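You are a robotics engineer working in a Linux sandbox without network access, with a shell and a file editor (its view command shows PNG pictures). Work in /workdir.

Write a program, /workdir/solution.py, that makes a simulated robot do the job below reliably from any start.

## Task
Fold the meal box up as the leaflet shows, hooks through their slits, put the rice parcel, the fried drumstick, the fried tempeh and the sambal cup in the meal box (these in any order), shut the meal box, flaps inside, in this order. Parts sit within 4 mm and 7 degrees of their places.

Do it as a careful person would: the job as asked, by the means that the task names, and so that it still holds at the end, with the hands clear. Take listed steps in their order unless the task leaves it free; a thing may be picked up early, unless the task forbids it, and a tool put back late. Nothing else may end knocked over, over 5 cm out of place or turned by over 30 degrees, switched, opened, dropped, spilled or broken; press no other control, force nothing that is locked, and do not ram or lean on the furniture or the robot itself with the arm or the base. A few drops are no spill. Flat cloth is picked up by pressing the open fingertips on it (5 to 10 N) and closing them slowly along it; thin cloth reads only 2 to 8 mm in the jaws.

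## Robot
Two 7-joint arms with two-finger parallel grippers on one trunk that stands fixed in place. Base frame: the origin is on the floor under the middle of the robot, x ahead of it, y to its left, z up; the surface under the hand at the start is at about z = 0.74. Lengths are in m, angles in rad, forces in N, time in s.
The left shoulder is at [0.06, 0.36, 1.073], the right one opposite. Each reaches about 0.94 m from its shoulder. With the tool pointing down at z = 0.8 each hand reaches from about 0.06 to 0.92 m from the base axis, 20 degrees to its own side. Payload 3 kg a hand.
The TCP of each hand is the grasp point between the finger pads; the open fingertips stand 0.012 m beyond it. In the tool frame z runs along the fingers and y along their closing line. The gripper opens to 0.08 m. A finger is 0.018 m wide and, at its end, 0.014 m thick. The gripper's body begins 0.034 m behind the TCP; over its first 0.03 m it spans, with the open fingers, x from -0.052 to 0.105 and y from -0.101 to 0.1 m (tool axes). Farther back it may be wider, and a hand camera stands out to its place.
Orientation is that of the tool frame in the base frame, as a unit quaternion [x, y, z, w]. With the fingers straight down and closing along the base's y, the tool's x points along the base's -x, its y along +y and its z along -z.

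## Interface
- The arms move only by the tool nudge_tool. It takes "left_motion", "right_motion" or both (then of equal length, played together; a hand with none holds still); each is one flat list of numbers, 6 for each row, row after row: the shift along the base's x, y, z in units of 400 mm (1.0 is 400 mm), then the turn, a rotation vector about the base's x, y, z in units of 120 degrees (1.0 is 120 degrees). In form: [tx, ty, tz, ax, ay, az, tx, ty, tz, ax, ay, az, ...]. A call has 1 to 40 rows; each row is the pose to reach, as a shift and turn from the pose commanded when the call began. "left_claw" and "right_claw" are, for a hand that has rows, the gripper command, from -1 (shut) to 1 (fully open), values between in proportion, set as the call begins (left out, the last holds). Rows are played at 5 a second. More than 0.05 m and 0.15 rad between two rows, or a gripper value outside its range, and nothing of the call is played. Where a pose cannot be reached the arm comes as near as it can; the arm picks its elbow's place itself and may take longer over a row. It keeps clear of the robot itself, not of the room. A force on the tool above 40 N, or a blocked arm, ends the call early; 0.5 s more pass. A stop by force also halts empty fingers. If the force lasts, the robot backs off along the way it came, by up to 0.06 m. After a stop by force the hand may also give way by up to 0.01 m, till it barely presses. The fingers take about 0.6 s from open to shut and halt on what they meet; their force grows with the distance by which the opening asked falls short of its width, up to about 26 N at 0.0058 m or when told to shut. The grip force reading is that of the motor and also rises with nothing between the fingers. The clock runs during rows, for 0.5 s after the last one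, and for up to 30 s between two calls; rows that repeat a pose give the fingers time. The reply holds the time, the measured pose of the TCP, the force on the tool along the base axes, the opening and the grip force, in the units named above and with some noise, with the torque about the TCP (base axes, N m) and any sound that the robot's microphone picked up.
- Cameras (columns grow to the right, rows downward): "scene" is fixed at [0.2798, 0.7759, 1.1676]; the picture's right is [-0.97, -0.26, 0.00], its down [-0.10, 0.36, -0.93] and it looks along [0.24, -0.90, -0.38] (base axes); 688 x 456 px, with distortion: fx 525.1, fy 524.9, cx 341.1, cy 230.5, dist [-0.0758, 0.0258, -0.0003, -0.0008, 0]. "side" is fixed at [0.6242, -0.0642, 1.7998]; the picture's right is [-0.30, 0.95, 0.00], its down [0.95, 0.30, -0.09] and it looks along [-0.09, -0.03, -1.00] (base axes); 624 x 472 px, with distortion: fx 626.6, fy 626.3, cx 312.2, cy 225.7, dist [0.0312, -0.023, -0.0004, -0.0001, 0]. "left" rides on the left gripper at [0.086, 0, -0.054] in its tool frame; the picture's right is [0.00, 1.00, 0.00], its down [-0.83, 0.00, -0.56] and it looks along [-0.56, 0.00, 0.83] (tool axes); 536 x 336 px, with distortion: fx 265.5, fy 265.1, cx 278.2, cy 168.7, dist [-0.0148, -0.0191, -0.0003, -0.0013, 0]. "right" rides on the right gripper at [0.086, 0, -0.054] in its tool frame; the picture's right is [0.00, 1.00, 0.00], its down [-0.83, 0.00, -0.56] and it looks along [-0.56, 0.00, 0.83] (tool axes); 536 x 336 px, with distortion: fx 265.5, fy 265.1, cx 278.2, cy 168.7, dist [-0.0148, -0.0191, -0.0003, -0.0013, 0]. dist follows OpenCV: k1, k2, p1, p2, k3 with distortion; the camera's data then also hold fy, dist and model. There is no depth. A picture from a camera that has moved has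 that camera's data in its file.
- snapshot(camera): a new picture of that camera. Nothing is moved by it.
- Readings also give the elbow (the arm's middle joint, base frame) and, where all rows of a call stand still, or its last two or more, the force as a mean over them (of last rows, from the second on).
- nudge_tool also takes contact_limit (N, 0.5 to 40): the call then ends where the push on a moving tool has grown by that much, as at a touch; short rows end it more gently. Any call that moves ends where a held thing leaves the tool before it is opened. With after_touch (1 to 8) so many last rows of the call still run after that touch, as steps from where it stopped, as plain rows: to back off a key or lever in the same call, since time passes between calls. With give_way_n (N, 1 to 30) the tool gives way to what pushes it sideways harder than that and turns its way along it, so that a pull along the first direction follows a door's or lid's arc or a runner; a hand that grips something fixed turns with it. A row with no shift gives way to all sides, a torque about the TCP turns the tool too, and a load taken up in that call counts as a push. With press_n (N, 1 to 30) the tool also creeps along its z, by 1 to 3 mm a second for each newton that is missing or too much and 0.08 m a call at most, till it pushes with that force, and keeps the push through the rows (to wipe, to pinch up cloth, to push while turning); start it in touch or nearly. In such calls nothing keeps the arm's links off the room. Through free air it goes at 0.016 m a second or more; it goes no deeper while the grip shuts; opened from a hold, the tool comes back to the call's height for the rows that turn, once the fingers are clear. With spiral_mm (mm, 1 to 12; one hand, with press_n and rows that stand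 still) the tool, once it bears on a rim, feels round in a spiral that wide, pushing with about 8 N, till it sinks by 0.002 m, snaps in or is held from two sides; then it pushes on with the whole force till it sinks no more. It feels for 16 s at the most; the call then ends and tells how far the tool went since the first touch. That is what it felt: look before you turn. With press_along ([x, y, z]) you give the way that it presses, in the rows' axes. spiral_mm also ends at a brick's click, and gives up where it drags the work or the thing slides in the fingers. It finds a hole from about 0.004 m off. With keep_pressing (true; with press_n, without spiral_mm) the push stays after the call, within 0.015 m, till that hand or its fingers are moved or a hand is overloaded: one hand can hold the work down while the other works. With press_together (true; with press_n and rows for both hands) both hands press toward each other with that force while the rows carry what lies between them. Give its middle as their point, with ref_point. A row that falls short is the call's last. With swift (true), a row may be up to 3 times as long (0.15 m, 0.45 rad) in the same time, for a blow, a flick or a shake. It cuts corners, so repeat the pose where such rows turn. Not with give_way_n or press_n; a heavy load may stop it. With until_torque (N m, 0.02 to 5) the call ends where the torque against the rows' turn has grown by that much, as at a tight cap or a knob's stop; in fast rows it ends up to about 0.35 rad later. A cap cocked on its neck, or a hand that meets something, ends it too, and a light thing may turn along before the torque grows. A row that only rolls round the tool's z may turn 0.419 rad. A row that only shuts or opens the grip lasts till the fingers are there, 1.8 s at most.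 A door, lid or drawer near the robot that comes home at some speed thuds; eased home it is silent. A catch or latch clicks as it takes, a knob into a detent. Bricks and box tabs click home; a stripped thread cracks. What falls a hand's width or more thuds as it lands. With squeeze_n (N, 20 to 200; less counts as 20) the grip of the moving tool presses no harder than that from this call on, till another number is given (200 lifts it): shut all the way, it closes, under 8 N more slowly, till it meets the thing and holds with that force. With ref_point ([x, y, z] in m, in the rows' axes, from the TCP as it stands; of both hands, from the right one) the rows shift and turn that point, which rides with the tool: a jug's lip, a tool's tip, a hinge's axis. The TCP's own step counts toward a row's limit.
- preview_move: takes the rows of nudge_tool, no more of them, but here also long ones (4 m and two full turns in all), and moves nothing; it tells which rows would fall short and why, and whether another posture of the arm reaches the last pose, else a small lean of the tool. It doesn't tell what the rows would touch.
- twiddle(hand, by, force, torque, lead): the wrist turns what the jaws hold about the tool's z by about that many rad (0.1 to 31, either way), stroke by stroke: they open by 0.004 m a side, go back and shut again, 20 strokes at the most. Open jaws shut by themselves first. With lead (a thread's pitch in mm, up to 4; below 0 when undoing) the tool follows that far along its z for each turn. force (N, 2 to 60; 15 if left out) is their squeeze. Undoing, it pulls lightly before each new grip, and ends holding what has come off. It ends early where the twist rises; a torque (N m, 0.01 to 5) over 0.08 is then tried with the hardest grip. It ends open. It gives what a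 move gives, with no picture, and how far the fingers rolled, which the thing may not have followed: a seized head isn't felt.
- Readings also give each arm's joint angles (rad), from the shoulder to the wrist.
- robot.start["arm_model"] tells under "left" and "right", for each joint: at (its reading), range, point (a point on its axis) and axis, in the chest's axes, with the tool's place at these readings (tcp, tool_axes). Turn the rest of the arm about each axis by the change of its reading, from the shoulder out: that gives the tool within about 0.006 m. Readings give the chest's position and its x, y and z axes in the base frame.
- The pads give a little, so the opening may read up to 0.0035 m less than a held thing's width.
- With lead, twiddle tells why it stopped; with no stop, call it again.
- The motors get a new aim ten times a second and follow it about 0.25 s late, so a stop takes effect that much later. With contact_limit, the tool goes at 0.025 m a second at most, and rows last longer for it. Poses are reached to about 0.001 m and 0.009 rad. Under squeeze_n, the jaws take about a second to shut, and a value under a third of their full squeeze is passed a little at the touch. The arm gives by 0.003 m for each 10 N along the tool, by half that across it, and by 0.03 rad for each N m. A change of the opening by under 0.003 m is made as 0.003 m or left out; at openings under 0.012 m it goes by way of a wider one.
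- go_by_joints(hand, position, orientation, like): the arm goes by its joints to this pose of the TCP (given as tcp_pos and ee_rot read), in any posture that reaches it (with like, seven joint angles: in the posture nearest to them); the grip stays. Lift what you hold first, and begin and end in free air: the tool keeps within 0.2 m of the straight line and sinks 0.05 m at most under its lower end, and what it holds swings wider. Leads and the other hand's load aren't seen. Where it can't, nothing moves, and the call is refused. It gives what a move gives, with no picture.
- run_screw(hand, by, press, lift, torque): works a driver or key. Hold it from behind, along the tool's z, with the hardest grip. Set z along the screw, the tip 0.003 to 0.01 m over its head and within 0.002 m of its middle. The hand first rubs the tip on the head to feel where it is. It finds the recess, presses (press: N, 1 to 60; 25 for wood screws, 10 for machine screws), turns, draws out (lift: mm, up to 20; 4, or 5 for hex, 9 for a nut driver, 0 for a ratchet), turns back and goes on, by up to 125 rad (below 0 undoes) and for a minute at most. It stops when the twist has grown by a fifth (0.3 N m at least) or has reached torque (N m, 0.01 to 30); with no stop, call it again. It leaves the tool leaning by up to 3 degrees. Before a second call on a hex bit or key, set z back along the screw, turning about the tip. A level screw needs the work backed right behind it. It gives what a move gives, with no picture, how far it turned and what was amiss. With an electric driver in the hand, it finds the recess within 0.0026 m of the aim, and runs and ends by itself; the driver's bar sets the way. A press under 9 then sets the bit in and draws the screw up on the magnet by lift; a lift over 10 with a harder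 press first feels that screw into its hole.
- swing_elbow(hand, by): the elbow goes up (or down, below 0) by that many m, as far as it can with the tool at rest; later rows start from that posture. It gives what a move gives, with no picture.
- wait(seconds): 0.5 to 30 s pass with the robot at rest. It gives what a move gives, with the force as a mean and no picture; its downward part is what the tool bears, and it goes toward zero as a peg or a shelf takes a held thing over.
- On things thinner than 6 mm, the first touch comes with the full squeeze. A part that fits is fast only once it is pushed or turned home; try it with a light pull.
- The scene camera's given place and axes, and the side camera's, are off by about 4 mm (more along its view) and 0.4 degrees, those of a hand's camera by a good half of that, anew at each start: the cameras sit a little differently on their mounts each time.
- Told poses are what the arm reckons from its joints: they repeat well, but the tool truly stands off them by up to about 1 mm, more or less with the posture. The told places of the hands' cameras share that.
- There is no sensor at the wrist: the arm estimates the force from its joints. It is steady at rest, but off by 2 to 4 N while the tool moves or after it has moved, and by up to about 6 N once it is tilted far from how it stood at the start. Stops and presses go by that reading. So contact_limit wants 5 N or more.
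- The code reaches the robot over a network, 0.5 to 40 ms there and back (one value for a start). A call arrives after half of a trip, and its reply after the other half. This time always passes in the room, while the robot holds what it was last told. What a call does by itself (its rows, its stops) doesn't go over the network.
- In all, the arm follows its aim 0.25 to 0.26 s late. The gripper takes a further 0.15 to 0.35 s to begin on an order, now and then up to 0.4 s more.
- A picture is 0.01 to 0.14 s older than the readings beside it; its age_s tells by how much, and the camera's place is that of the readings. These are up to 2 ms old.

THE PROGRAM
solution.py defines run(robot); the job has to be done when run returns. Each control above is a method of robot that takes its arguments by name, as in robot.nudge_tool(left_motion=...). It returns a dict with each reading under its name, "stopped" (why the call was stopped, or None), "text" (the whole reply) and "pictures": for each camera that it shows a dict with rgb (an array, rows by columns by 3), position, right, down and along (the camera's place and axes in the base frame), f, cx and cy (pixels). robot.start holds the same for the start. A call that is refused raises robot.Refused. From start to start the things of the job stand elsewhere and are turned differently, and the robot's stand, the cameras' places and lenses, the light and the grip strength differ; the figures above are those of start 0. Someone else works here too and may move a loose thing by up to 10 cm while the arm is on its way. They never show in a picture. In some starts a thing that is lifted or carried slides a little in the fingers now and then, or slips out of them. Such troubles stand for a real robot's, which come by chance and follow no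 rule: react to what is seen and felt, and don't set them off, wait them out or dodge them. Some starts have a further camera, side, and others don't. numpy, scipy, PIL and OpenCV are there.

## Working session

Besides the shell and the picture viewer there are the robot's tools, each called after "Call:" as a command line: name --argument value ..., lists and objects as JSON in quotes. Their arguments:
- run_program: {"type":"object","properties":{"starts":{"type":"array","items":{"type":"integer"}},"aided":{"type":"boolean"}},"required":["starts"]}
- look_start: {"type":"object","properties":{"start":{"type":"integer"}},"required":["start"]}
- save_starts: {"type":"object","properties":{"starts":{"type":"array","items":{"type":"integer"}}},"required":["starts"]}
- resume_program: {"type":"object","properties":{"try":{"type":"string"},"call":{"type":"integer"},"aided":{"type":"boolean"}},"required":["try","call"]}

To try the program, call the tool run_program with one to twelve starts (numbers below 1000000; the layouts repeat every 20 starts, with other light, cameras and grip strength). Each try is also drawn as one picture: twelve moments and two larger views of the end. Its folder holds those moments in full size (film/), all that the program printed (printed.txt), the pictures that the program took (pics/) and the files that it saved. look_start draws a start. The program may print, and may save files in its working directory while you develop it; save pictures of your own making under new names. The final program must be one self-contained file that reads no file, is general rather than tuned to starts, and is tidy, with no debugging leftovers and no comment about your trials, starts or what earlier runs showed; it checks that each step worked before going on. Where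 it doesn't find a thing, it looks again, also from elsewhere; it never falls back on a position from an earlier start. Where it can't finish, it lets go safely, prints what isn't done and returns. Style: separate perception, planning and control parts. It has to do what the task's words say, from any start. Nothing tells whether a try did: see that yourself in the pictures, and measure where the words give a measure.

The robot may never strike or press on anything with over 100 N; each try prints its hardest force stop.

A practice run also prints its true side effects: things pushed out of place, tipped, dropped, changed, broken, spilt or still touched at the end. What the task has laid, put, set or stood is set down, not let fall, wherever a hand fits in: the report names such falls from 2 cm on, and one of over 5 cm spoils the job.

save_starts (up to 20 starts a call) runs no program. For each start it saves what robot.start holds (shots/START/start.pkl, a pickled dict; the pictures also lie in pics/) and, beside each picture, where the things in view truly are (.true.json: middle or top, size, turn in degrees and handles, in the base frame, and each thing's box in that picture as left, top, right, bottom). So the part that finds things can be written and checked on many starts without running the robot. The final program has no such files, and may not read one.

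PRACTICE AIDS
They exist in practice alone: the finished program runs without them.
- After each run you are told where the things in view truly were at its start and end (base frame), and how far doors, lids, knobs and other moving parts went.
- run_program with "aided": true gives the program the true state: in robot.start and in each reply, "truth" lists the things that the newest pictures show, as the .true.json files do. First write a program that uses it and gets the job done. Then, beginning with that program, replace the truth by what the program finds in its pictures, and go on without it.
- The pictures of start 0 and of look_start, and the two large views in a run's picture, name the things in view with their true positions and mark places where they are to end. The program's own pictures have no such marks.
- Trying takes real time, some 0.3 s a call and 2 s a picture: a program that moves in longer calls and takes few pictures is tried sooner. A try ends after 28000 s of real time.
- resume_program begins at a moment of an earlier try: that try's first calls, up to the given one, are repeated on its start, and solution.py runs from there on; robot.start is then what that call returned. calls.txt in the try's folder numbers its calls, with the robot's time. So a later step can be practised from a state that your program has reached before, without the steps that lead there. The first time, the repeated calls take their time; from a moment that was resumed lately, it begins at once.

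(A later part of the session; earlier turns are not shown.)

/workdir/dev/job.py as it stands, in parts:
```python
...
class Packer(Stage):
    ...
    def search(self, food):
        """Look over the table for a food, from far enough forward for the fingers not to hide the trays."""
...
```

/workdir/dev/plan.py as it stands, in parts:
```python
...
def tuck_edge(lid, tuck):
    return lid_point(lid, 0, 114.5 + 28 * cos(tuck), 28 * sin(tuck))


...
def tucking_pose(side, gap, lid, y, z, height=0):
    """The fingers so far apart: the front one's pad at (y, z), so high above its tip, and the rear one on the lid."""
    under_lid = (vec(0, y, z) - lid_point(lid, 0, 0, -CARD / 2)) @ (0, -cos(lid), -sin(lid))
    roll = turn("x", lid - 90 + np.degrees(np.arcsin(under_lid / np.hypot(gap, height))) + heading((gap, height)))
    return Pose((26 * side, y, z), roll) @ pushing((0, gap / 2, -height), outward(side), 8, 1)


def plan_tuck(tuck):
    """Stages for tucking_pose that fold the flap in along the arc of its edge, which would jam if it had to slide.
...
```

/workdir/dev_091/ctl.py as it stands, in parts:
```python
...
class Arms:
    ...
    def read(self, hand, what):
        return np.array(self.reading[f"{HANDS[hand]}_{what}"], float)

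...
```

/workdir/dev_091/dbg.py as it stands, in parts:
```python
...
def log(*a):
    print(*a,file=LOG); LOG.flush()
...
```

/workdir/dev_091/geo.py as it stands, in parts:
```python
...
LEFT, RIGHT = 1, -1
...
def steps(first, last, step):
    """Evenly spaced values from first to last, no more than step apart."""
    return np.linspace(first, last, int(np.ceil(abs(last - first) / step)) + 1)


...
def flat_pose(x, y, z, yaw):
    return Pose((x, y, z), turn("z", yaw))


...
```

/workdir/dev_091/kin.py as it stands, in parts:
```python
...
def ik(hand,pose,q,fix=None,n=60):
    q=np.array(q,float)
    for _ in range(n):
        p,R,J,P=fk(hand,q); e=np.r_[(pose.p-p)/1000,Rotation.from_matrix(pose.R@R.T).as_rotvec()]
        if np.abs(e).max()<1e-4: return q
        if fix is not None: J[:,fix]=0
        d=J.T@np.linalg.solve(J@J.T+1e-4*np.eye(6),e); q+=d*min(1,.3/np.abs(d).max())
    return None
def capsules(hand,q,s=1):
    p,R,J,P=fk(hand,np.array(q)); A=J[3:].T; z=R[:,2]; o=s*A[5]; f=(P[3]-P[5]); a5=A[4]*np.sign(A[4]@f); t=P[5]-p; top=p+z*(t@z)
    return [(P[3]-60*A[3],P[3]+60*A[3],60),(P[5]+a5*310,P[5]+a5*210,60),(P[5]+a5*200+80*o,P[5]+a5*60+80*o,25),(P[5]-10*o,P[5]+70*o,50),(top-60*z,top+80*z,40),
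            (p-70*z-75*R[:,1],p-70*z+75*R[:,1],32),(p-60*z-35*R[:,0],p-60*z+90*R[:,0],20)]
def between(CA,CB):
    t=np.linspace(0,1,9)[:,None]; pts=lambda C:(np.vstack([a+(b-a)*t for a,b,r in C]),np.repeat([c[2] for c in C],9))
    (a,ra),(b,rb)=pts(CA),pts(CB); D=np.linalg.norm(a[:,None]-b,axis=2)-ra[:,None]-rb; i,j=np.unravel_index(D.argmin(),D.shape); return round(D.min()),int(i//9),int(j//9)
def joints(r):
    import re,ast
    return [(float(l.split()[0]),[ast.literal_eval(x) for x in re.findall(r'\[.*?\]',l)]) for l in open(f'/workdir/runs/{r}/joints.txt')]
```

```bash
cd /workdir; grep -n "TASK\|task" runs/097_start349/log.txt | tail -20 | cut -c1-150; awk '/26/{f=1} f' runs/097_start349/log.txt | grep -n "SHORT" | head -2; L=$(grep -n "SHORT" runs/097_start349/log.txt | head -1 | cut -d: -f1); sed -n "$((L-25)),$((L+8))p" runs/097_start349/log.txt | cut -c1-260
```

```text
186:SHORT [(1, array([-18.8, -18.9,  93.1]), array([-18.9, -49.7, 120.8]), [0.36, 0.197, 0.412, 2.478, 0.237, 0.487, -0.997])]
189:SHORT [(1, array([-25.8, -43.3, 260. ]), array([-18.9, -49.7, 120.9]), [0.36, 0.197, 0.412, 2.478, 0.237, 0.487, -0.997])]
hem 2.0 36.8 769.9 l[-1.6  0.   0.3] F[-7. -2. -1.] r[1.8 0.6 0.1] F[ 4. -2. -0.] | [2. 1. 1.] 1 t0 LWG=172
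open 771.4 l[-0.4 -0.2  0. ] F[-1.  0. -2.] r[0.1 0.3 0.1] F[ 0. -2.  0.] | [-0.  1.  1.] 1 t0 BLT=89.8 LWG=93.1
LOOK92 778.4 lr [442.   -3.7] -89.3 a0.62 err[ 0.7 -1. ] 0.3 LID=-2/0 TF=4/-1 LWG=82/93
== 23 fold in the right wing 778.4
LOOK94 781.3 lr [442.5  -3.9] -89.3 a0.62 err[ 0.9 -0.5] 0.2 LID=-2/0 BRT=89/90 FRT=90/90 BLT=86/90 FLT=86/90
pinched 1.20 786.1 l[ 0.1  0.  -0.4] F[-2. -0.  0.] | [0. 1. 1.] 0 t0 LID=-1.5 TF=4.3
by wing 789.9 r[-0.2  0.4  0.2] F[ 1. -0. -3.] l[ 0.2  0.1 -0.3] F[-2. -1.  1.] | [0. 1. 1.] 0 t0 LID=-0
slot 16.0 792.7 r[0.3 0.1 0.5] F[ 2. -3. -3.] l[-0.   0.2 -0.3] F[-3. -1.  0.] | [0. 1. 1.] 0 t0 RWG=129.7
hem 2.0 37.1 794.2 r[2.8 0.4 0.3] F[ 5. -3. -3.] l[-1.3  0.6 -0.3] F[-8. -3.  1.] | [-3.  1.  1.] -2 t0 RWG=172
open 795.6 r[0.  0.7 0.3] F[-0. -1. -1.] l[ 0.1  0.1 -0.4] F[-1. -2. -0.] | [0. 1. 1.] 0 t0 RWG=93.3
LOOK96 802.8 lr [443.   -4.6] -89.3 a0.62 err[ 0.6 -1. ] 0.0 LID=-3/0 TF=2/1 RWG=91/93
== 24 crease the tuck flap 802.8
LOOK98 805.8 lr [443.8  -4.9] -89.2 a0.60 err[ 0.9 -0.2] 0.2 LID=-2/0 BRT=89/90 FRT=91/90 BLT=85/90 FLT=85/90
pinched 1.20 809.8 l[ 0.3  0.  -0.3] F[-1.  0.  1.] | [-1.  0.  1.] 0 t0 LID=-1.8 TF=2
rolled 813.9 l[0.2 0.5 0.1] F[-2. -1.  0.] | [-2. 21.  1.] 0 t1 FW=89.8 LID=8.4 TF=80.4
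LOOK100 823.5 lr [458.2  -3.4] -88.5 a0.61 err[ 0.4 -0.8] 0.4 LID=-1/1 TF=34/33
== 25 bend the lid forward 823.5
pinched 1.20 833.3 r[-0.   0.7 -0.4] F[ 0. -2. -0.] | [-0.  1.  1.] -1 t0 LID=1.2 TF=33.3
LOOK102 842.3 lr [441.7  -3.4] -89.7 a0.61 err[ 0.4 -0.3] 0.3 BRT=89/90 FRT=90/90 BLT=86/90 FLT=86/90
lid bent 848.8 l[-0.2 -0.1  0.1] F[-1.  1.  2.] | [-0. -4.  1.] 1 t0 FLT=89.7 LID=64.4
LOOK104 854.2 lr [438.8  -3.5] -89.4 a0.56 err[0.5 0.8] -0.0 LID=31/32 TF=33/33 BRT=87/90 FRT=89/90 BLT=87/90 FLT=87/90
== 26 shut the lid with its flaps inside 854.2
tuck 56.6 860.5 l[-0.   0.1 -0.1] F[-2. -0.  1.] | [ 0. -1.  1.] 0 t0 LID=61.1
backed 866.3 r[ 0.   0.3 -0.2] F[-2. -0. -1.] | [ 0. -1.  1.] 0 t0 
   !! left hand out of reach, approached as far as the arm can: row 2 (row 2: the arm would meet the other arm; short by 0.003 m and 0.0 rad)
SHORT [(1, array([-18.8, -18.9,  93.1]), array([-18.9, -49.7, 120.8]), [0.36, 0.197, 0.412, 2.478, 0.237, 0.487, -0.997])]
SETBACK an arm fell short of its pose
   !! left hand out of reach, approached as far as the arm can: row 1 (row 1: the arm would meet the other arm; short by 0.013 m and 0.0 rad)
SHORT [(1, array([-25.8, -43.3, 260. ]), array([-18.9, -49.7, 120.9]), [0.36, 0.197, 0.412, 2.478, 0.237, 0.487, -0.997])]
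LOOK106 886.7 lr [438.3  -2.4] -89.2 a0.44 err[-0.6  0.3] 0.2 LID=34/34 TF=33/33
LOOK108 900.2 lr [438.7  -3.2] -89.4 a0.56 err[0.2 0.7] -0.1 LID=33/34 TF=35/33 BRT=87/90 FRT=87/90 BLT=87/90 FLT=88/90
== 26 shut the lid with its flaps inside RETRY 900.2
tuck 56.2 906.8 l[-0.1 -0.4 -0.1] F[-0.  0.  2.] | [-0. -1.  1.] 0 t0 
backed 912.5 r[-0.3  0.4 -0.2] F[-1. -1. -0.] | [ 1. -1.  1.] 0 t0 
```

```bash
cd /workdir; grep -n "def backing_pose" -A14 dev/plan.py; grep -n "def tucking_pose" -A22 dev/plan.py; grep -n "def plan_tuck" -A30 dev/plan.py; grep -n "def elbow_spread" -A10 dev/plan.py; grep -n "def turned_place\|def packing_place\|def is_turned\|def turn_box" -A22 dev/*.py | cut -c1-170 | head -90; cat tmp/k11.py
```

```text
328:def backing_pose(side, clear):
329-    """The open fingers behind the back wall."""
330-    return pushing((25 * side, 58 + clear, 42), -90, -32)
331-
332-
333-def tucking_pose(side, gap, lid, y, z, height=0):
334-    """The fingers so far apart: the front one's pad at (y, z), so high above its tip, and the rear one on the lid."""
335-    under_lid = (vec(0, y, z) - lid_point(lid, 0, 0, -CARD / 2)) @ (0, -cos(lid), -sin(lid))
336-    roll = turn("x", lid - 90 + np.degrees(np.arcsin(under_lid / np.hypot(gap, height))) + heading((gap, height)))
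337-    return Pose((26 * side, y, z), roll) @ pushing((0, gap / 2, -height), outward(side), 8, 1)
338-
339-
340-def plan_tuck(tuck):
341-    """Stages for tucking_pose that fold the flap in along the arc of its edge, which would jam if it had to slide.
342-
333:def tucking_pose(side, gap, lid, y, z, height=0):
334-    """The fingers so far apart: the front one's pad at (y, z), so high above its tip, and the rear one on the lid."""
335-    under_lid = (vec(0, y, z) - lid_point(lid, 0, 0, -CARD / 2)) @ (0, -cos(lid), -sin(lid))
336-    roll = turn("x", lid - 90 + np.degrees(np.arcsin(under_lid / np.hypot(gap, height))) + heading((gap, height)))
337-    return Pose((26 * side, y, z), roll) @ pushing((0, gap / 2, -height), outward(side), 8, 1)
338-
339-
340-def plan_tuck(tuck):
341-    """Stages for tucking_pose that fold the flap in along the arc of its edge, which would jam if it had to slide.
342-
343-    The pad bears hardest at first, when it has to take the edge along by friction alone.
344-    """
345-    edges = [tuck_edge(62, angle) + (0, 2, 0) + np.interp(angle, (55, 100), (2, 0)) * vec(0, 1, 1)
346-             for angle in steps(np.clip(tuck - 6, 23, 54), 106, 10)]
347-    return [(62, y, z, 10) for _, y, z in [edges[0] + (0, -14, 7)] + edges]
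340:def plan_tuck(tuck):
341-    """Stages for tucking_pose that fold the flap in along the arc of its edge, which would jam if it had to slide.
342-
343-    The pad bears hardest at first, when it has to take the edge along by friction alone.
344-    """
345-    edges = [tuck_edge(62, angle) + (0, 2, 0) + np.interp(angle, (55, 100), (2, 0)) * vec(0, 1, 1)
346-             for angle in steps(np.clip(tuck - 6, 23, 54), 106, 10)]
347-    return [(62, y, z, 10) for _, y, z in [edges[0] + (0, -14, 7)] + edges]
52:def elbow_spread(hand, frame, wide=False):
53-    """The posture that keeps an arm's wrist out of the other's way, for a box at frame.
54-
55-    Wide suits an arm that holds the blank while the other works nearer to the robot.
56-    """
57-    own_side = np.clip(hand * frame.p[1] / 150, 0, 1.1)
58-    return 0.9 + 0.9 * own_side if wide else 0.3 + 0.5 * own_side
59-
60-
61-def interpolate(hand, start, way):
62-    """Rows of allowed size through base-frame waypoints, turning the way round that the wrist can."""
dev/job.py:481:def is_turned(bench, within=35):
dev/job.py-482-    return bench.is_at(packing_place(bench.table, bench.box.frame), within, 10)
dev/job.py-483-
dev/job.py-484-
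dev/job.py:485:def turn_box(bench):
dev/job.py-486-    """Take the box by a side wall and set it with its lid away, so that the forearms need not pass over that."""
dev/job.py-487-    arms, frame = bench.arms, bench.box.frame
dev/job.py-488-    goal = packing_place(bench.table, frame)
dev/job.py-489-    hand = bench.nearer_hand()
dev/job.py-490-    swing = wrap(goal.yaw - frame.yaw - 90 * hand) + 90 * hand
dev/job.py-491-    side = bench.side_of(hand)
dev/job.py-492-    grip = side_grip_pose(side, -42, 10) if bench.box.angles["lid"] > 6 else side_grip_pose(side, -18)
dev/job.py-493-    bench.go_high(-hand)
dev/job.py-494-    arms.go(hand, grip.shifted(80 * side, -15, 100), grip.shifted(z=30), grip.at(80), gap=20)
dev/job.py-495-    arms.pinch(hand)
dev/job.py-496-    shift = frame.inverse().apply(goal.p)
dev/job.py-497-    way = [flat_pose(*shift[:2] * t, 2, swing * t) @ grip for t in steps(0, 1, 8 / max(abs(swing), 40))]
dev/job.py-498-    arms.go(hand, *way, way[-1].shifted(z=-2))
dev/job.py-499-    bench.believe(Box(goal, bench.box.angles))
dev/job.py-500-    arms.go(hand, gap=20)
dev/job.py-501-    arms.go(hand, grip.shifted(z=30).at(100), grip.shifted(0, -20, 60), Pose((-200 * hand, -40, 160), grip.R))
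dev/job.py-502-    bench.inspect(*HANDS)
dev/job.py-503-
dev/job.py-504-
dev/job.py-505-class Packer(Stage):
dev/job.py-506-    """Puts the foods in the open box."""
dev/job.py-507-
--
dev/plan.py:123:def packing_place(table, frame):
dev/plan.py-124-    """The lid is away from the robot, with room for a hand between it and the leaflet."""
dev/plan.py-125-    return flat_pose(table.edge + 100, frame.p[1], TABLE, -90)
dev/plan.py-126-
dev/plan.py-127-
dev/plan.py-128-def holding_pose(hand, y):
dev/plan.py-129-    """The open fingers pressed on the floor of the blank."""
dev/plan.py-130-    return Pose((55 * hand, y, TIP - 7), hand_axes(outward(hand), 4))
dev/plan.py-131-
dev/plan.py-132-
dev/plan.py-133-def plan_slide(table, box, goal):
dev/plan.py-134-    """A hand, where it is to press on the blank, and the places through which it can so take it toward goal."""
dev/plan.py-135-    frame = box.frame
dev/plan.py-136-    swing, path = wrap(goal.yaw - frame.yaw), [frame]
dev/plan.py-137-    if abs(swing) > 16:
dev/plan.py-138-        for by in steps(0, swing, 8)[:-1]:
dev/plan.py-139-            path.append(roomiest(table, RIM[::6, 1:3], frame.yaw + by, (0.8 * path[-1].p + 0.2 * goal.p)[:2]))
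dev/plan.py-140-    path = (path + [goal])[:15]
dev/plan.py-141-
dev/plan.py-142-    def merit(choice):
dev/plan.py-143-        hand, press = choice
dev/plan.py-144-        strains = []
dev/plan.py-145-        for pose in (place @ press for place in path):
from k10 import *
for t in (22,27,33): print(t,clear(555,3,[(56,s) for s in plan_tuck(t)][:3]+[(56,plan_tuck(t)[-1])]+low[:1],b0))
for Y in (3,-150,60,-5):
    h=RIGHT if Y>=0 else LEFT
    print(Y,[X for X in range(555,620,5) if posture(-h,flat_pose(X,Y,740,-90)@backing_pose(h,14),0.9) is not None][-1:])
```

```bash
cd /workdir; cat tmp/k10.py; cat tmp/k0.py; cat dev/kin.py; grep -n "def pushing" -A10 dev/plan.py; grep -n "^LOWERING" -A4 dev/plan.py; diff dev_091/plan.py dev/plan.py
```

```text
import sys; sys.path[:0]=['/workdir','/workdir/dev']
from solution import *
import kin
def posture(h,pose,d):
    q=vec(0.2,0.3,0.1,1.9,0,0.9,0.3)
    best=None
    for q7 in (-2.5,-1,0.3,1.5):
        q0=vec(-d/2,0.3,d/2,1.9,0,0.9,q7); q=kin.ik(h,pose,q0,n=200)
        for _ in range(4):
            if q is None: break
            q=kin.ik(h,pose,q+0.6*(d-(q[2]-q[0]))*vec(-1,0,1,0,0,0,0))
        if q is not None and (q>kin.LIM[:,0]).all() and (q<kin.LIM[:,1]).all() and (best is None or abs(q[4])<abs(best[4])): best=q
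    return best
def clear(X,Y,stages,back,sp=0.33,wide=1.2):
    h=RIGHT if Y>=0 else LEFT; F=flat_pose(X,Y,740,-91)
    qb=posture(-h,F@back(h),wide); CB=kin.capsules(-h,qb); out=[]; q=None
    for g,s in stages:
        P=F@tucking_pose(-h,g,*s); q=posture(h,P,sp) if q is None else kin.ik(h,P,q)
        out.append(kin.between(kin.capsules(h,q),CB))
    return out
low=[(g,s) for g,ss in LOWERING.items() for s in ss]
old=[(56,(62,*(tuck_edge(62,a)+(0,2,0))[1:],10)) for a in steps(23,106,20)]
new=[(56,(62,*(tuck_edge(62,a)+(0,2,0)+np.interp(a,(55,100),(2,0))*vec(0,1,1))[1:],10)) for a in steps(23,106,20)]
bad=[(56,(62,*(tuck_edge(61,a)+(0,5.5,0))[1:],10)) for a in (23,32,41,58)]
ok=[(56,(62,*(tuck_edge(62,a)+(0,3.5,0))[1:],10)) for a in (23,32,41,58)]
b0=lambda h:backing_pose(h,.5)
if __name__=='__main__':
  print('wide',elbow_spread(LEFT,flat_pose(555,3,740,-91),True))
  for n,s in(('old',old+low[:2]),('new',new),('bad',bad),('ok',ok)): print(n,clear(555,3,s,b0))
  for n,b in(('pitch35',lambda h:pushing((25*h,58.5,46),-90,-35)),('x32',lambda h:pushing((32*h,58.5,46),-90,-32)),('z42',lambda h:pushing((25*h,58.5,42),-90,-32))): print(n,clear(555,3,new,b))
import sys; sys.path.insert(0,'/workdir/dev')
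from kin import *
exec(''.join(open('/workdir/dev/'+f).read()+'\n' for f in 'geo.py see.py plan.py'.split()))
np.set_printoptions(precision=2,suppress=True,linewidth=200)
Q0=vec(0.2,-0.2,0.3,2.4,0,0.96,0.28)
def follow(h,q,way):
    p,R=fk(h,q)[:2]; Q=[]
    for r in interpolate(h,Pose(p,Rotation.from_matrix(R).as_matrix()),way):
        q2=ik(h,r,q); q=q if q2 is None else q2; Q.append(q+(99 if q2 is None else 0))
    return np.array(Q)
def posture(h,pose,d):
    q=follow(h,Q0,[pose])[-1]
    for _ in range(6):
        i=(q[0]-q[2]-d)/2; i=np.clip(i,-.3,.3); q=ik(h,pose,q+vec(-i,0,i,0,0,0,0))
    return q
def margin(Q): m=np.minimum(Q-LIM[:,0],LIM[:,1]-Q).min(0); return round(float(m.min()),2),int(m.argmin())+1
import pickle,numpy as np
from scipy.spatial.transform import Rotation
AM=pickle.load(open('/workdir/shots/0/start.pkl','rb'))['arm_model']
def fk(hand,q):
    m=AM['left' if hand==1 else 'right']; R=np.eye(3); t=np.zeros(3); P=[];Ax=[]
    for p,a,d in zip(np.array(m['point']),np.array(m['axis']),q-np.array(m['at'])):
        P.append(R@p+t); Ax.append(R@a); r=Rotation.from_rotvec(a*d).as_matrix(); t=R@(p-r@p)+t; R=R@r
    tcp=R@m['tcp']+t; J=np.array([np.r_[np.cross(a,tcp-p),a] for p,a in zip(P,Ax)]).T
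    return (tcp+(0,0,1.0731))*1000,R@np.array(m['tool_axes']).T,J,(np.array(P)+(0,0,1.0731))*1000
LIM=np.array(AM['left']['range'])
def ik(hand,pose,q,fix=None,n=60):
    q=np.array(q,float)
    for _ in range(n):
        p,R,J,P=fk(hand,q); e=np.r_[(pose.p-p)/1000,Rotation.from_matrix(pose.R@R.T).as_rotvec()]
        if np.abs(e).max()<1e-4: return q
        if fix is not None: J[:,fix]=0
        d=J.T@np.linalg.solve(J@J.T+1e-4*np.eye(6),e); q+=d*min(1,.3/np.abs(d).max())
    return None
def capsules(hand,q,s=1):
    p,R,J,P=fk(hand,np.array(q)); A=J[3:].T; z=R[:,2]; o=s*A[5]; f=(P[3]-P[5]); a5=A[4]*np.sign(A[4]@f); t=P[5]-p; top=p+z*(t@z)
    return [(P[3]-60*A[3],P[3]+60*A[3],60),(P[5]+a5*310,P[5]+a5*210,60),(P[5]+a5*200+80*o,P[5]+a5*60+80*o,25),(P[5]-10*o,P[5]+70*o,50),(top-60*z,top+80*z,40),
            (p-70*z-75*R[:,1],p-70*z+75*R[:,1],32),(p-60*z-35*R[:,0],p-60*z+90*R[:,0],20)]
def between(CA,CB):
    t=np.linspace(0,1,9)[:,None]; pts=lambda C:(np.vstack([a+(b-a)*t for a,b,r in C]),np.repeat([c[2] for c in C],9))
    (a,ra),(b,rb)=pts(CA),pts(CB); D=np.linalg.norm(a[:,None]-b,axis=2)-ra[:,None]-rb; i,j=np.unravel_index(D.argmin(),D.shape); return round(D.min()),int(i//9),int(j//9)
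def joints(r):
    import re,ast
    return [(float(l.split()[0]),[ast.literal_eval(x) for x in re.findall(r'\[.*?\]',l)]) for l in open(f'/workdir/runs/{r}/joints.txt')]
77:def pushing(point, azimuth, lean=0, camera=-1):
78-    """The fingers' leading edge at point, pushing toward azimuth with their narrow faces.
79-
80-    A positive lean puts the wrist ahead of the fingertips. The camera leads (+1) or trails (-1).
81-    """
82-    axes = hand_axes(azimuth + 90 - 90 * camera, camera * lean)
83-    return Pose(vec(*point) - axes @ (FINGER_HALF_WIDTH * camera, 0, TIP), axes)
84-
85-
86-def lookout(side, height=260, out=170):
87-    return Pose((out * side, 0, height), hand_axes(outward(side), 10))
19:LOWERING = {56: ((70, -49.5, 66.5), (75, -52.5, 63)), 60: ((75.5, -52.5, 63), (80, -54.2, 61.5)),
20-            64: ((80.5, -56, 61.5), (84, -59, 61)), 73: ((84, -68, 61),)}
21-
22-
23-def hand_axes(azimuth, pitch=0):
216c216
< def side_grip_pose(side, y):
---
> def side_grip_pose(side, y, pitch=0):
218c218
<     return Pose((88 * side, y, 59), hand_axes(-90))
---
>     return Pose((88 * side, y, 59), hand_axes(-90, pitch))
330c330
<     return pushing((25 * side, 58 + clear, 46), -90, -32)
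---
>     return pushing((25 * side, 58 + clear, 42), -90, -32)
341,342c341,346
<     """Stages for tucking_pose that fold the flap in along the arc of its edge, which would jam if it had to slide."""
<     edges = [tuck_edge(62, angle) + (0, 2, 0) for angle in steps(min(tuck, 60) - 10, 106, 10)]
---
>     """Stages for tucking_pose that fold the flap in along the arc of its edge, which would jam if it had to slide.
> 
>     The pad bears hardest at first, when it has to take the edge along by friction alone.
>     """
>     edges = [tuck_edge(62, angle) + (0, 2, 0) + np.interp(angle, (55, 100), (2, 0)) * vec(0, 1, 1)
>              for angle in steps(np.clip(tuck - 6, 23, 54), 106, 10)]
```

```bash
cd /workdir; L=$(grep -n "== 26" runs/097_start355/log.txt | head -1 | cut -d: -f1); sed -n "$((L-2)),\$p" runs/097_start355/log.txt | cut -c1-200 | head -70
```

```text
lid bent 888.4 l[-0.4  0.3 -0.1] F[-0.  0.  1.] | [ 0. -5.  1.] 0 t0 LID=64.1
LOOK109 893.6 lr [ 537.3 -147.2] -89.7 a0.62 err[0.2 1.3] 0.3 LID=31/32 TF=34/32 BRT=88/90 FRT=87/90 BLT=87/90 FLT=85/90
== 26 shut the lid with its flaps inside 893.6
tuck 55.9 900.1 l[ 0.3 -0.   0. ] F[-0. -1.  0.] | [-0. -1.  1.] -0 t0 LID=60.8
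backed 905.4 r[-0.1  0.1  0.4] F[ 2.  2. -0.] | [-0. -1.  1.] -0 t0 
   !! left hand out of reach, approached as far as the arm can: row 4 (row 4: the arm would meet the other arm; short by 0.007 m and 0.0 rad)
SHORT [(1, array([-18.8, -18.9,  93.1]), array([-19.2, -44.1, 117.4]), [0.464, 0.623, 0.38, 1.824, -0.051, 0.719, -0.742])]
SETBACK an arm fell short of its pose
   !! left hand out of reach, approached as far as the arm can: row 1 (row 1: the arm would meet the other arm; short by 0.013 m and 0.0 rad)
SHORT [(1, array([-26.1, -38. , 260. ]), array([-19.2, -44.1, 117.6]), [0.464, 0.623, 0.38, 1.824, -0.051, 0.717, -0.742])]
LOOK111 927.0 lr [ 536. -147.] -89.5 a0.42 err[0. 0.] 0.5 LID=91/34 TF=-15/32
LOOK113 941.7 lr [ 537.  -147.3] -89.8 a0.65 err[0.3 1. ] 0.2 LID=33/34 TF=34/32 BRT=89/90 FRT=87/90 BLT=87/90 FLT=85/90
== 26 shut the lid with its flaps inside RETRY 941.7
tuck 55.9 948.4 l[-0.1  0.3  0.2] F[ 0. -0.  1.] | [-0. -1.  1.] -0 t0 TF=33.1
backed 953.7 r[-0.3  0.  -0.2] F[ 1.  3. -0.] | [-0. -2.  1.] -0 t0 
   !! left hand out of reach, approached as far as the arm can: row 3 (row 3: the arm would meet the other arm; short by 0.003 m and 0.0 rad)
SHORT [(1, array([-18.8, -18.9,  93.1]), array([-19. , -45.4, 118.5]), [0.401, 0.635, 0.449, 1.827, -0.115, 0.719, -0.702])]
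SETBACK an arm fell short of its pose
   !! left hand out of reach, approached as far as the arm can: row 1 (row 1: the arm would meet the other arm; short by 0.012 m and 0.0 rad)
SHORT [(1, array([-26. , -39.5, 260. ]), array([-18.8, -45.9, 118.3]), [0.398, 0.637, 0.454, 1.826, -0.108, 0.723, -0.707])]
LOOK115 974.7 lr [ 536.1 -147.2] -89.3 a0.44 err[0.2 1.1] 0.2 LID=91/34 TF=-15/33
LOOK117 987.3 lr [ 536.7 -147.1] -89.6 a0.65 err[0.1 1.7] -0.1 LID=33/34 TF=35/33 BRT=88/90 FRT=86/89 BLT=88/90 FLT=85/90
== 26 shut the lid with its flaps inside RETRY 987.3
tuck 55.9 993.9 l[-0.3 -0.3  0.1] F[-0. -1.  0.] | [-0. -2.  1.] -0 t0 
backed 999.2 r[-0.1 -0.1 -0. ] F[1. 3. 0.] | [-0. -2.  1.] -0 t0 
   !! left hand out of reach, approached as far as the arm can: row 4 (row 4: the arm would meet the other arm; short by 0.007 m and 0.0 rad)
SHORT [(1, array([-18.8, -18.9,  93.1]), array([-19.1, -43.7, 116.7]), [0.405, 0.637, 0.445, 1.827, -0.119, 0.712, -0.698])]
SETBACK an arm fell short of its pose
   !! left hand out of reach, approached as far as the arm can: row 1 (row 1: the arm would meet the other arm; short by 0.013 m and 0.0 rad)
SHORT [(1, array([-26., -38., 260.]), array([-19.1, -43.7, 116.9]), [0.405, 0.637, 0.445, 1.827, -0.12, 0.712, -0.698])]
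LOOK119 1020.5 lr [ 535.7 -147.2] -89.3 a0.44 err[0.2 0.6] 0.2 LID=91/34 TF=57/34
LOOK121 1033.0 lr [ 536.  -146.8] -89.6 a0.63 err[-0.2  1. ] -0.0 LID=33/34 TF=36/34 BRT=87/90 FRT=86/89 BLT=88/90 FLT=86/89
== 26 shut the lid with its flaps inside RETRY 1033.0
tuck 56.2 1039.5 l[0.1 0.  0.2] F[ 0.  0. -1.] | [ 0. -1.  1.] -0 t0 FLT=89.3 TF=34.6
backed 1044.8 r[-0.4  0.  -0.1] F[ 2.  2. -1.] | [ 0. -1.  1.] -0 t0 
   !! left hand out of reach, approached as far as the arm can: row 4 (row 4: the arm would meet the other arm; short by 0.005 m and 0.0 rad)
SHORT [(1, array([-18.8, -18.9,  93.1]), array([-18.5, -42.8, 116.2]), [0.407, 0.639, 0.443, 1.827, -0.115, 0.707, -0.696])]
SETBACK an arm fell short of its pose
   !! left hand out of reach, approached as far as the arm can: row 1 (row 1: the arm would meet the other arm; short by 0.013 m and 0.0 rad)
SHORT [(1, array([-25.5, -37. , 260. ]), array([-18.4, -42.8, 116.4]), [0.407, 0.639, 0.443, 1.829, -0.117, 0.707, -0.696])]
LOOK123 1066.2 lr [ 535.4 -147.1] -89.4 a0.38 err[0.1 0.4] 0.1 LID=91/34 TF=58/35
LOOK125 1078.3 lr [ 535.9 -147. ] -89.5 a0.63 err[-0.   0.9] 0.0 LID=33/34 TF=36/35 BRT=88/89 FRT=86/89 BLT=88/90 FLT=86/89
== 26 shut the lid with its flaps inside RETRY 1078.3
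tuck 55.9 1084.8 l[ 0.1 -0.2 -0.2] F[ 0. -1. -1.] | [ 0. -1.  1.] -0 t0 TF=36.6
backed 1090.2 r[-0.1 -0.1 -0.1] F[-0.  2. -1.] | [ 0. -1.  1.] -0 t0 
   !! left hand out of reach, approached as far as the arm can: row 4 (row 4: the arm would meet the other arm; short by 0.005 m and 0.0 rad)
SHORT [(1, array([-18.8, -18.9,  93.1]), array([-18.7, -42.4, 116. ]), [0.405, 0.641, 0.445, 1.826, -0.126, 0.712, -0.688])]
SETBACK an arm fell short of its pose
   !! left hand out of reach, approached as far as the arm can: row 1 (row 1: the arm would meet the other arm; short by 0.013 m and 0.0 rad)
SHORT [(1, array([-25.7, -36.9, 260. ]), array([-18.8, -42.4, 116.2]), [0.407, 0.639, 0.445, 1.827, -0.127, 0.709, -0.688])]
LOOK127 1111.1 lr [ 534.9 -147.2] -89.5 a0.39 err[ 0.1 -0.1] 0.0 LID=91/35 TF=58/37
LOOK129 1123.7 lr [ 535.8 -147.1] -89.5 a0.65 err[0.1 0.8] 0.0 LID=33/35 TF=40/37 BRT=88/89 FRT=86/89 BLT=88/89 FLT=86/89
== 26 shut the lid with its flaps inside RETRY 1123.7
tuck 56.2 1130.2 l[ 0.1 -0.1  0.4] F[-0. -0.  0.] | [-0. -1.  1.] -0 t0 FW=89.1 TF=38.1
backed 1135.5 r[ 0.3  0.3 -0.2] F[ 1.  4. -0.] | [-0. -2.  1.] -0 t0 BRT=89.3
tuck 56.4 1138.5 l[-0.2 -0.1  0.5] F[ 1. -2.  1.] | [-0. -2.  1.] -0 t0 BW=88.6 LID=61.6 TF=111.6
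tuck 56.9 1139.7 l[-0.4  1.3  1.2] F[-1.  2.  3.] | [-0. -4.  1.] 1 t0 LID=72.3
tuck 60.6 1140.7 l[ 0.2 -0.2  0.7] F[-0. -0.  3.] | [-0. -2.  1.] -0 t0 LID=79.1 TF=104.6
tuck 65.0 1141.6 l[-0.2 -0.3  1. ] F[-1.  2.  2.] | [-0. -3.  1.] -0 t0 LID=83 TF=90.5
tuck 73.1 1142.8 l[ 0.1  0.  -0.2] F[-0.  0. -0.] | [-0. -4.  1.] 1 t0 LID=84.9 TF=89.7
tuck 72.8 1146.4 l[-0.1  0.3  0.6] F[-1. -2.  2.] | [-0. -4.  1.] 1 t0 LID=90.7 TF=85.8
LOOK131 1152.4 lr [ 534.2 -147.6] -88.7 a0.73 err[0.6 2.2] 0.2 LID=90/91 TF=90/86 BRT=88/89 FRT=86/89 BLT=88/89 FLT=85/89
end 1152.4 | [-1. -2.  1.] -0 t0 FRT=89
end+30 1159.1 | [-1. -2.  1.] -0 t0 
END 1159.1 LID=90.7 TF=85.8 RW=89.9 RWG=93.4 BW=88.6 BRT=89.3 BRH=89.9 FRT=89 FRH=90.1 LW=89.6 LWG=92.9 FW=89 BLT=89.4 BLH=89.4 FLT=89 FLH=89.8
```

```bash
cd /workdir; cat > tmp/k12.py <<'E'
from k10 import *
import glob,re
np.set_printoptions(precision=2,suppress=True,linewidth=200)
for d in sorted(glob.glob('/workdir/runs/097_*'))+sorted(glob.glob('/workdir/runs/074_*'))[:5]:
    r=d.split('/')[-1]; J=kin.joints(r); L=open(d+'/log.txt').read().split('\n')
    n=0
    for i,l in enumerate(L):
        if l.startswith('LOOK'):
            m=re.search(r'\[\s*([-\d.]+)\s+([-\d.]+)\s*\]\s+([-\d.]+)',l)
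            if m: X,Y,yaw=map(float,m.groups())
            m=re.search(r'TF=(-?\d+)/',l)
            if m: tf=int(m.group(1))
        if l.startswith('backed'):
            n+=1
            if n>2 and L[i+1].startswith('   !!'): continue
            t=float(l.split()[1]); k=min(range(len(J)),key=lambda k:abs(J[k][0]-t)); ql,qr=J[k][1][:2]
            h=LEFT if ' r[' in l else RIGHT; q,qb=(ql,qr) if h==LEFT else (qr,ql)
            F=flat_pose(X,Y,740,yaw); CB=kin.capsules(-h,qb); out=[]
            st=plan_tuck(tf) if '097' in r else [(62,*(tuck_edge(62,a)+(0,2,0))[1:],10) for a in steps(min(tf,60)-10,106,10)]
            for s in st[:7]:
                q=kin.ik(h,F@tucking_pose(-h,56,*s),q); out.append(kin.between(kin.capsules(h,q),CB))
            print(r,X,Y,tf,h,'FAIL' if L[i+1].startswith('   !!') else 'ok  ',' '.join('%d(%d,%d)'%o for o in out),np.array(qb))
E
cd tmp; python3 k12.py
```

```text
Traceback (most recent call last):
  File "/workdir/tmp/k12.py", line 18, in <module>
    F=flat_pose(X,Y,740,yaw); CB=kin.capsules(-h,qb); out=[]
                                 ~~~~~~~~~~~~^^^^^^^
  File "/workdir/dev/kin.py", line 20, in capsules
    p,R,J,P=fk(hand,np.array(q)); A=J[3:].T; z=R[:,2]; o=s*A[5]; f=(P[3]-P[5]); a5=A[4]*np.sign(A[4]@f); t=P[5]-p; top=p+z*(t@z)
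            ~~^^^^^^^^^^^^^^^^^^
  File "/workdir/dev/kin.py", line 6, in fk
    for p,a,d in zip(np.array(m['point']),np.array(m['axis']),q-np.array(m['at'])):
                                                              ~^~~~~~~~~~~~~~~~~~
ValueError: operands could not be broadcast together with shapes (3,) (7,) 
```

```bash
cd /workdir; tail -2 runs/097_start349/joints.txt; grep -n "joints.txt" -B3 -A3 dev/dbg.py
```

```text
1417.7 [0.192, -0.344, 0.251, 2.644, 0.34, 0.782, -1.34] [0.0249, 0.346, 1.397] [0.48, -0.305, -0.065, 2.62, 0.204, 0.771, -1.326] [0.048, -0.372, 1.3989]
1419.0 [0.192, -0.344, 0.251, 2.644, 0.34, 0.78, -1.34] [0.0249, 0.346, 1.397] [0.134, -0.316, 0.283, 2.611, 0.351, 0.801, -1.435] [0.0338, -0.3398, 1.398]
8-        SH[f'{a} {b} corner tab']=(a[0]+b[0]).upper()+'T'; SH[f'{a} {b} hook']=(a[0]+b[0]).upper()+'H'
9-def truth(r): return {SH.get(t['name'].replace('meal box ',''),t['name']):t for t in r.get('truth',[])}
10-SEEN={}
11:JL=open('joints.txt','w')
12-def pz(P): return (P.p.tolist(),P.R.tolist())
13-def trace_text(A):
14-    TR.update(truth(A.reading))
```

```bash
cd /workdir/tmp; sed -i 's/J\[k\]\[1\]\[:2\]/J[k][1][::2]/' k12.py; python3 k12.py
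```

```text
097_start342 541.2 -0.0 32 1 ok   39(4,3) 25(4,3) 32(5,5) 36(5,5) 38(5,6) 40(5,6) 40(5,6) [ 0.14  1.08  0.51  1.22 -0.19  1.43 -2.56]
097_start345 546.0 -2.5 32 1 ok   39(4,3) 24(4,3) 32(5,5) 37(5,5) 39(5,6) 40(5,6) 41(5,6) [ 0.2   1.07  0.41  1.19 -0.1   1.44 -2.6 ]
097_start348 543.4 0.0 33 -1 ok   41(5,6) 27(5,5) 32(5,5) 36(5,5) 39(5,6) 40(5,6) 40(5,6) [ 0.18  1.06  0.44  1.22 -0.11  1.41 -2.58]
097_start349 438.8 -3.5 33 1 FAIL 38(4,3) 23(4,3) 33(5,5) 37(5,5) 37(5,3) 37(5,3) 38(5,3) [ 0.28  0.76  0.3   1.74  0.08  1.16 -2.64]
097_start349 438.7 -3.2 35 1 FAIL 40(5,3) 27(4,3) 34(5,5) 37(5,6) 39(5,3) 39(5,3) 40(5,3) [ 0.19  0.78  0.41  1.74 -0.    1.15 -2.59]
097_start350 542.0 -77.4 33 1 ok   40(4,3) 26(4,3) 32(5,5) 36(5,5) 38(5,6) 40(5,6) 40(5,6) [-0.11  1.03  0.66  1.42 -0.34  1.39 -2.56]
097_start352 536.0 54.1 34 -1 ok   42(5,6) 28(5,5) 33(5,5) 37(5,5) 39(5,6) 41(5,6) 41(5,6) [-0.05  1.03  0.62  1.4  -0.29  1.38 -2.54]
097_start355 537.3 -147.2 34 1 FAIL 40(4,3) 26(4,3) 32(5,5) 36(5,5) 38(5,6) 40(5,6) 40(5,6) [-0.29  0.99  0.73  1.55 -0.43  1.36 -2.59]
097_start355 537.0 -147.3 34 1 FAIL 39(4,3) 25(4,3) 33(5,5) 36(5,6) 38(5,6) 39(5,6) 40(5,6) [-0.3   1.    0.73  1.55 -0.43  1.36 -2.59]
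097_start355 535.8 -147.1 40 1 ok   38(5,3) 31(5,5) 35(5,5) 38(5,6) 38(5,3) 38(5,3) 39(5,3) [-0.29  0.99  0.72  1.57 -0.43  1.35 -2.59]
097_start357 540.1 -7.3 33 1 ok   38(4,3) 24(4,3) 31(5,5) 35(5,5) 38(5,6) 39(5,3) 40(5,3) [ 0.18  1.04  0.43  1.25 -0.11  1.41 -2.6 ]
074_start272 546.9 52.8 34 -1 ok   30(5,5) 35(5,6) 38(5,6) 40(5,6) 42(5,6) 42(5,6) 41(5,6) [ 0.17  1.    0.37  1.28 -0.12  1.43 -2.72]
074_start273 502.4 -117.3 32 1 ok   26(5,5) 32(5,5) 37(5,5) 40(5,6) 41(5,6) 41(5,6) 40(5,6) [-0.24  0.89  0.68  1.69 -0.33  1.27 -2.58]
074_start274 492.8 -8.7 34 1 ok   28(5,5) 34(5,5) 37(5,6) 39(5,6) 41(5,6) 41(5,6) 40(5,6) [ 0.07  0.89  0.5   1.58 -0.09  1.23 -2.51]
074_start275 543.2 -149.4 34 1 ok   29(5,5) 35(5,5) 39(5,6) 41(5,6) 42(5,6) 42(5,6) 41(5,6) [-0.3   1.    0.73  1.54 -0.42  1.38 -2.58]
```

```bash
cd /workdir; cat dev/ctl.py; cat dev/x24.py; cat dev/mk.py; sed -n 20,76p dev/plan.py
```

```text
# ======================================================================================
# Control
# ======================================================================================

class Setback(Exception):
    """A move was cut short, or a check showed that a step has not worked."""


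class Arms:
    """Plays waypoints, given in a movable work frame, on both arms."""

    def __init__(self, robot):
        self.robot = robot
        self.frame = Pose((0, 0, TABLE))
        self.reading = robot.wait(seconds=0.5)
        self.offsets = {hand: np.zeros(3) for hand in HANDS}
        self.commanded = {hand: self.measured(hand) for hand in HANDS}
        self.clicks = 0
        self.still = True

    def read(self, hand, what):
        return np.array(self.reading[f"{HANDS[hand]}_{what}"], float)

    def measured(self, hand):
        return Pose(1000 * self.read(hand, "tcp_pos") + self.offsets[hand],
                    Rotation.from_quat(self.read(hand, "ee_rot")).as_matrix())

    def correct(self, hand, by):
        """Take it from now on that a hand stands so far from where its arm reckons."""
        self.offsets[hand] += by
        self.commanded[hand] = self.commanded[hand].shifted(*by)

    def pose(self, hand):
        return self.frame.inverse() @ self.measured(hand)

    def aim(self, hand):
        return (self.frame.inverse() @ self.commanded[hand]).at(FAST)

    def gap(self, hand):
        return 1000 * float(self.read(hand, "finger_gap"))

    def wait(self, seconds):
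        self.reading = self.robot.wait(seconds=float(np.clip(seconds, 0.5, 30)))
        self.still = True

    def go(self, hand, *way, gap=None, **options):
        self.move({hand: way}, {} if gap is None else {hand: gap}, **options)

    def pinch(self, hand):
        """Shut the fingers on a piece of card."""
        self.go(hand, gap=0)
        st(self, f'pinched {self.gap(hand):.2f}', hand)  #DEV
        if not 0.3 < self.gap(hand) < 6:
            raise Setback("the fingers have missed the card")

    def move(self, ways, gaps=None, carrying=False, **options):
        """Move the hands together along their waypoints, with their openings set at the outset."""
        paths = {hand: interpolate(hand, self.commanded[hand], [self.frame @ pose for pose in way])
                 for hand, way in ways.items()}
        count = max(map(len, paths.values()))
        paths = {hand: path + path[-1:] * (count - len(path)) for hand, path in paths.items()}
        standing, done = dict(self.commanded), 0
        while done < count:
            stop = self.play({hand: path[done:done + 40] for hand, path in paths.items()}, gaps or {}, options)
            if not stop:
                done += 40
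            elif "left the tool" not in stop and "contact_limit" in options:
                return
            elif "left the tool" in stop and not carrying:
                # Two open fingers on the card count as holding it, so that letting go of it stops the move.
                done += int(re.search(r"row (\d+)", stop)[1]) - 1
                paths = {hand: paths.get(hand, [standing[hand]] * count) for hand in HANDS}
            else:
                raise Setback(f"a move was {stop}")

    def play(self, paths, gaps, options):
        """One call of the robot; returns why it was stopped, if it was."""
        call = dict(options)
        for hand, path in paths.items():
            origin, rows = self.commanded[hand], []
            for pose in path:
                rows += list((pose.p - origin.p) / 400)
                rows += list(Rotation.from_matrix(pose.R @ origin.R.T).as_rotvec() / np.radians(120))
            call[f"{HANDS[hand]}_motion"] = [float(value) for value in rows]
            if hand in gaps:
                call[f"{HANDS[hand]}_claw"] = float(np.clip(gaps[hand] / 40 - 1, -1, 1))
        try:
            self.reading = self.robot.nudge_tool(**call)
        except self.robot.Refused as refusal:
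            raise Setback(f"a move was refused: {refusal}")
        self.still = False
        self.clicks += self.reading["text"].count("click")
        trace_text(self)  #DEV
        if self.reading["stopped"]:
            self.commanded = {hand: self.measured(hand) for hand in HANDS}
            return self.reading["stopped"]
        self.commanded.update({hand: path[-1] for hand, path in paths.items()})
        short = [hand for hand in paths if f"{HANDS[hand]} hand out of reach" in self.reading["text"]]
        if short:
            log('SHORT', [(h, self.aim(h).p, self.pose(h).p, self.reading[HANDS[h] + '_joint angles']) for h in short])  #DEV
            self.commanded.update({hand: self.measured(hand) for hand in short})
            raise Setback("an arm fell short of its pose")

    def go_by_joints(self, hand, pose, like):
        """In free air: to a pose in the base frame, in the posture nearest to these joint angles."""
        try:
            self.reading = self.robot.go_by_joints(
                hand=HANDS[hand], position=((pose.p - self.offsets[hand]) / 1000).tolist(),
                orientation=Rotation.from_matrix(pose.R).as_quat().tolist(), like=like.tolist())
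        except self.robot.Refused as refusal:
            raise Setback(f"a move was refused: {refusal}")
        self.still = False
        trace_text(self)  #DEV
        self.commanded[hand] = pose
        if self.reading["stopped"] or np.linalg.norm(self.measured(hand).p - pose.p) > 3:
            self.commanded = {each: self.measured(each) for each in HANDS}
            raise Setback("an arm fell short of its pose")

    def settle(self, hand, spread):
        """In free air: swing the elbow out or in, till the third joint leads the first by spread."""
        for _ in range(3):
            joints = self.read(hand, "joint angles")
            lack = spread - (joints[2] - joints[0])
            if abs(lack) < 0.3:
                break
            self.go_by_joints(hand, self.commanded[hand], joints + 0.6 * lack * vec(-1, 0, 1, 0, 0, 0, 0))
def run(robot):
    B=Bench(robot); A=B.arms; h=RIGHT
    for c in('scene','right','left'): TR.update(truth(robot.snapshot(camera=c)))
    F=true_frame(); A.frame=F@Pose((0.4,1.1,0.3))
    for err,ov,lid in ((0,2,62),(0,3.5,62),(-1.5,2,62),(-1.5,3.5,62),(-1.5,3.5,61),(-3,3.5,61),(2,3.5,61),(0,3.5,61)):
        edges=[tuck_edge(lid,a)+(0,ov+err,0) for a in steps(23.5,58,10)]
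        arc=[tucking_pose(-h,56,62,y,z,10).at(30) for _,y,z in [edges[0]+(0,-14,7)]+edges]
        A.go(h,arc[0]); T0=truth(robot.snapshot(camera='scene'))
        A.go(h,*arc)
        T=truth(robot.snapshot(camera='scene')); l,t=T['LID']['now'],T['TF']['now']
        log(err,ov,lid,'from',T0['LID']['now'],T0['TF']['now'],'to',l,t,'h',round(10+tuck_edge(l,t)[2]-edges[-1][2],1),A.pose(h).p-A.aim(h).p,A.read(h,'contact_force')@F.R,A.read(-h,'contact_force')@F.R)
        A.go(h,*reversed(arc))
#!/usr/bin/env python3
"""mk.py files... : concatenates into solution.py, adds which_start(robot) for experiments"""
import sys,glob,json,re
F={}
for f in glob.glob('/workdir/shots/*/pics/000_scene.json'):
    F[int(f.split('/')[-3])]=json.load(open(f))['position']
src=''.join(open('/workdir/dev/'+f).read()+'\n' for f in 'geo.py see.py plan.py ctl.py job.py dbg.py'.split()+[a for a in sys.argv[1:] if a.endswith('.py')])
for f in sys.argv[1:]:
    if '=' in f: src+=f+'\n'
    if '@' in f:   # run@task : restores the state at the task's first attempt, prints the call to resume at
        r,n=f.split('@'); d=glob.glob(f'/workdir/runs/{r}*')[0] if '_' not in r else '/workdir/runs/'+r
        S=[s for s in map(eval,open(d+'/tasks.txt')) if s['n']==int(n.split('.')[0])][int((n+'.0').split('.')[1])]; src+=f'\nRESUME.append({S!r})\n'
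        print('resume',d,[l for l in open(d+'/calls.txt') if l[0].isdigit() and 'snapshot' not in l and float(l.split()[1])<=S['t']+.06][-1])
if 'which_start' in src:
    src+=f"\n_FP={F}\ndef which_start(robot):\n    p=robot.start['pictures']['scene']['position']\n    return min(_FP,key=lambda k:np.linalg.norm(p-_FP[k]))\n"
compile(src,'solution.py','exec')
open('/workdir/solution.py','w').write(src)
import symtable,builtins
top=symtable.symtable(src,'solution.py','exec'); known={s.get_name() for s in top.get_symbols() if s.is_assigned() or s.is_imported() or s.is_namespace()}|set(dir(builtins))
def walk(t):
    for s in t.get_symbols():
        if s.is_global() and s.is_referenced() and s.get_name() not in known: print('UNDEFINED',s.get_name(),'in',t.get_name())
    for c in t.get_children(): walk(c)
walk(top)
            64: ((80.5, -56, 61.5), (84, -59, 61)), 73: ((84, -68, 61),)}


def hand_axes(azimuth, pitch=0):
    """Fingers down with the camera toward azimuth, then pitched so that the camera sinks."""
    return turn("z", azimuth) @ turn("y", pitch) @ POINTING_DOWN


def outward(hand):
    return 90 - 90 * hand


def from_shoulder(hand, point):
    return point[:2] - vec(60, 360 * hand)


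def bearing(hand, point):
    return heading(from_shoulder(hand, point))


def wrist_turn(hand, pose):
    """Roughly how far the last joint is from the middle of its range, for a pose in the base frame."""
    _, _, z, w = Rotation.from_matrix(pose.R @ POINTING_DOWN).as_quat()
    return wrap(2 * heading((w, z)) - 180 + 45 * hand - bearing(hand, pose.p))


def strain(hand, pose):
    """How near a pose in the base frame takes the arm to its limits, which lie at 1."""
    reach = np.linalg.norm(from_shoulder(hand, pose.p))
    return max(abs(wrist_turn(hand, pose)) / 155, reach / 790, -hand * pose.p[1] / 250)


def elbow_spread(hand, frame, wide=False):
    """The posture that keeps an arm's wrist out of the other's way, for a box at frame.

    Wide suits an arm that holds the blank while the other works nearer to the robot.
    """
    own_side = np.clip(hand * frame.p[1] / 150, 0, 1.1)
    return 0.9 + 0.9 * own_side if wide else 0.3 + 0.5 * own_side


def interpolate(hand, start, way):
    """Rows of allowed size through base-frame waypoints, turning the way round that the wrist can."""
    rows = []
    for goal in way:
        twist = wrist_turn(hand, goal) - wrist_turn(hand, start) + bearing(hand, goal.p) - bearing(hand, start.p)
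        tilt = Rotation.from_matrix(turn("z", -twist) @ goal.R @ start.R.T).as_rotvec()
        swing = abs(np.radians(twist)) + np.linalg.norm(tilt)
        need = max(max(np.linalg.norm(goal.p - start.p), 50 * swing) / (goal.speed / 5), swing / 0.145)
        count = max(1, int(np.ceil(need - 1e-6)))
        for t in np.arange(1, count + 1) / count:
            axes = turn("z", twist * t) @ Rotation.from_rotvec(tilt * t).as_matrix() @ start.R
            rows.append(Pose(start.p + (goal.p - start.p) * t, axes))
        start = goal
    return rows or [start]
```

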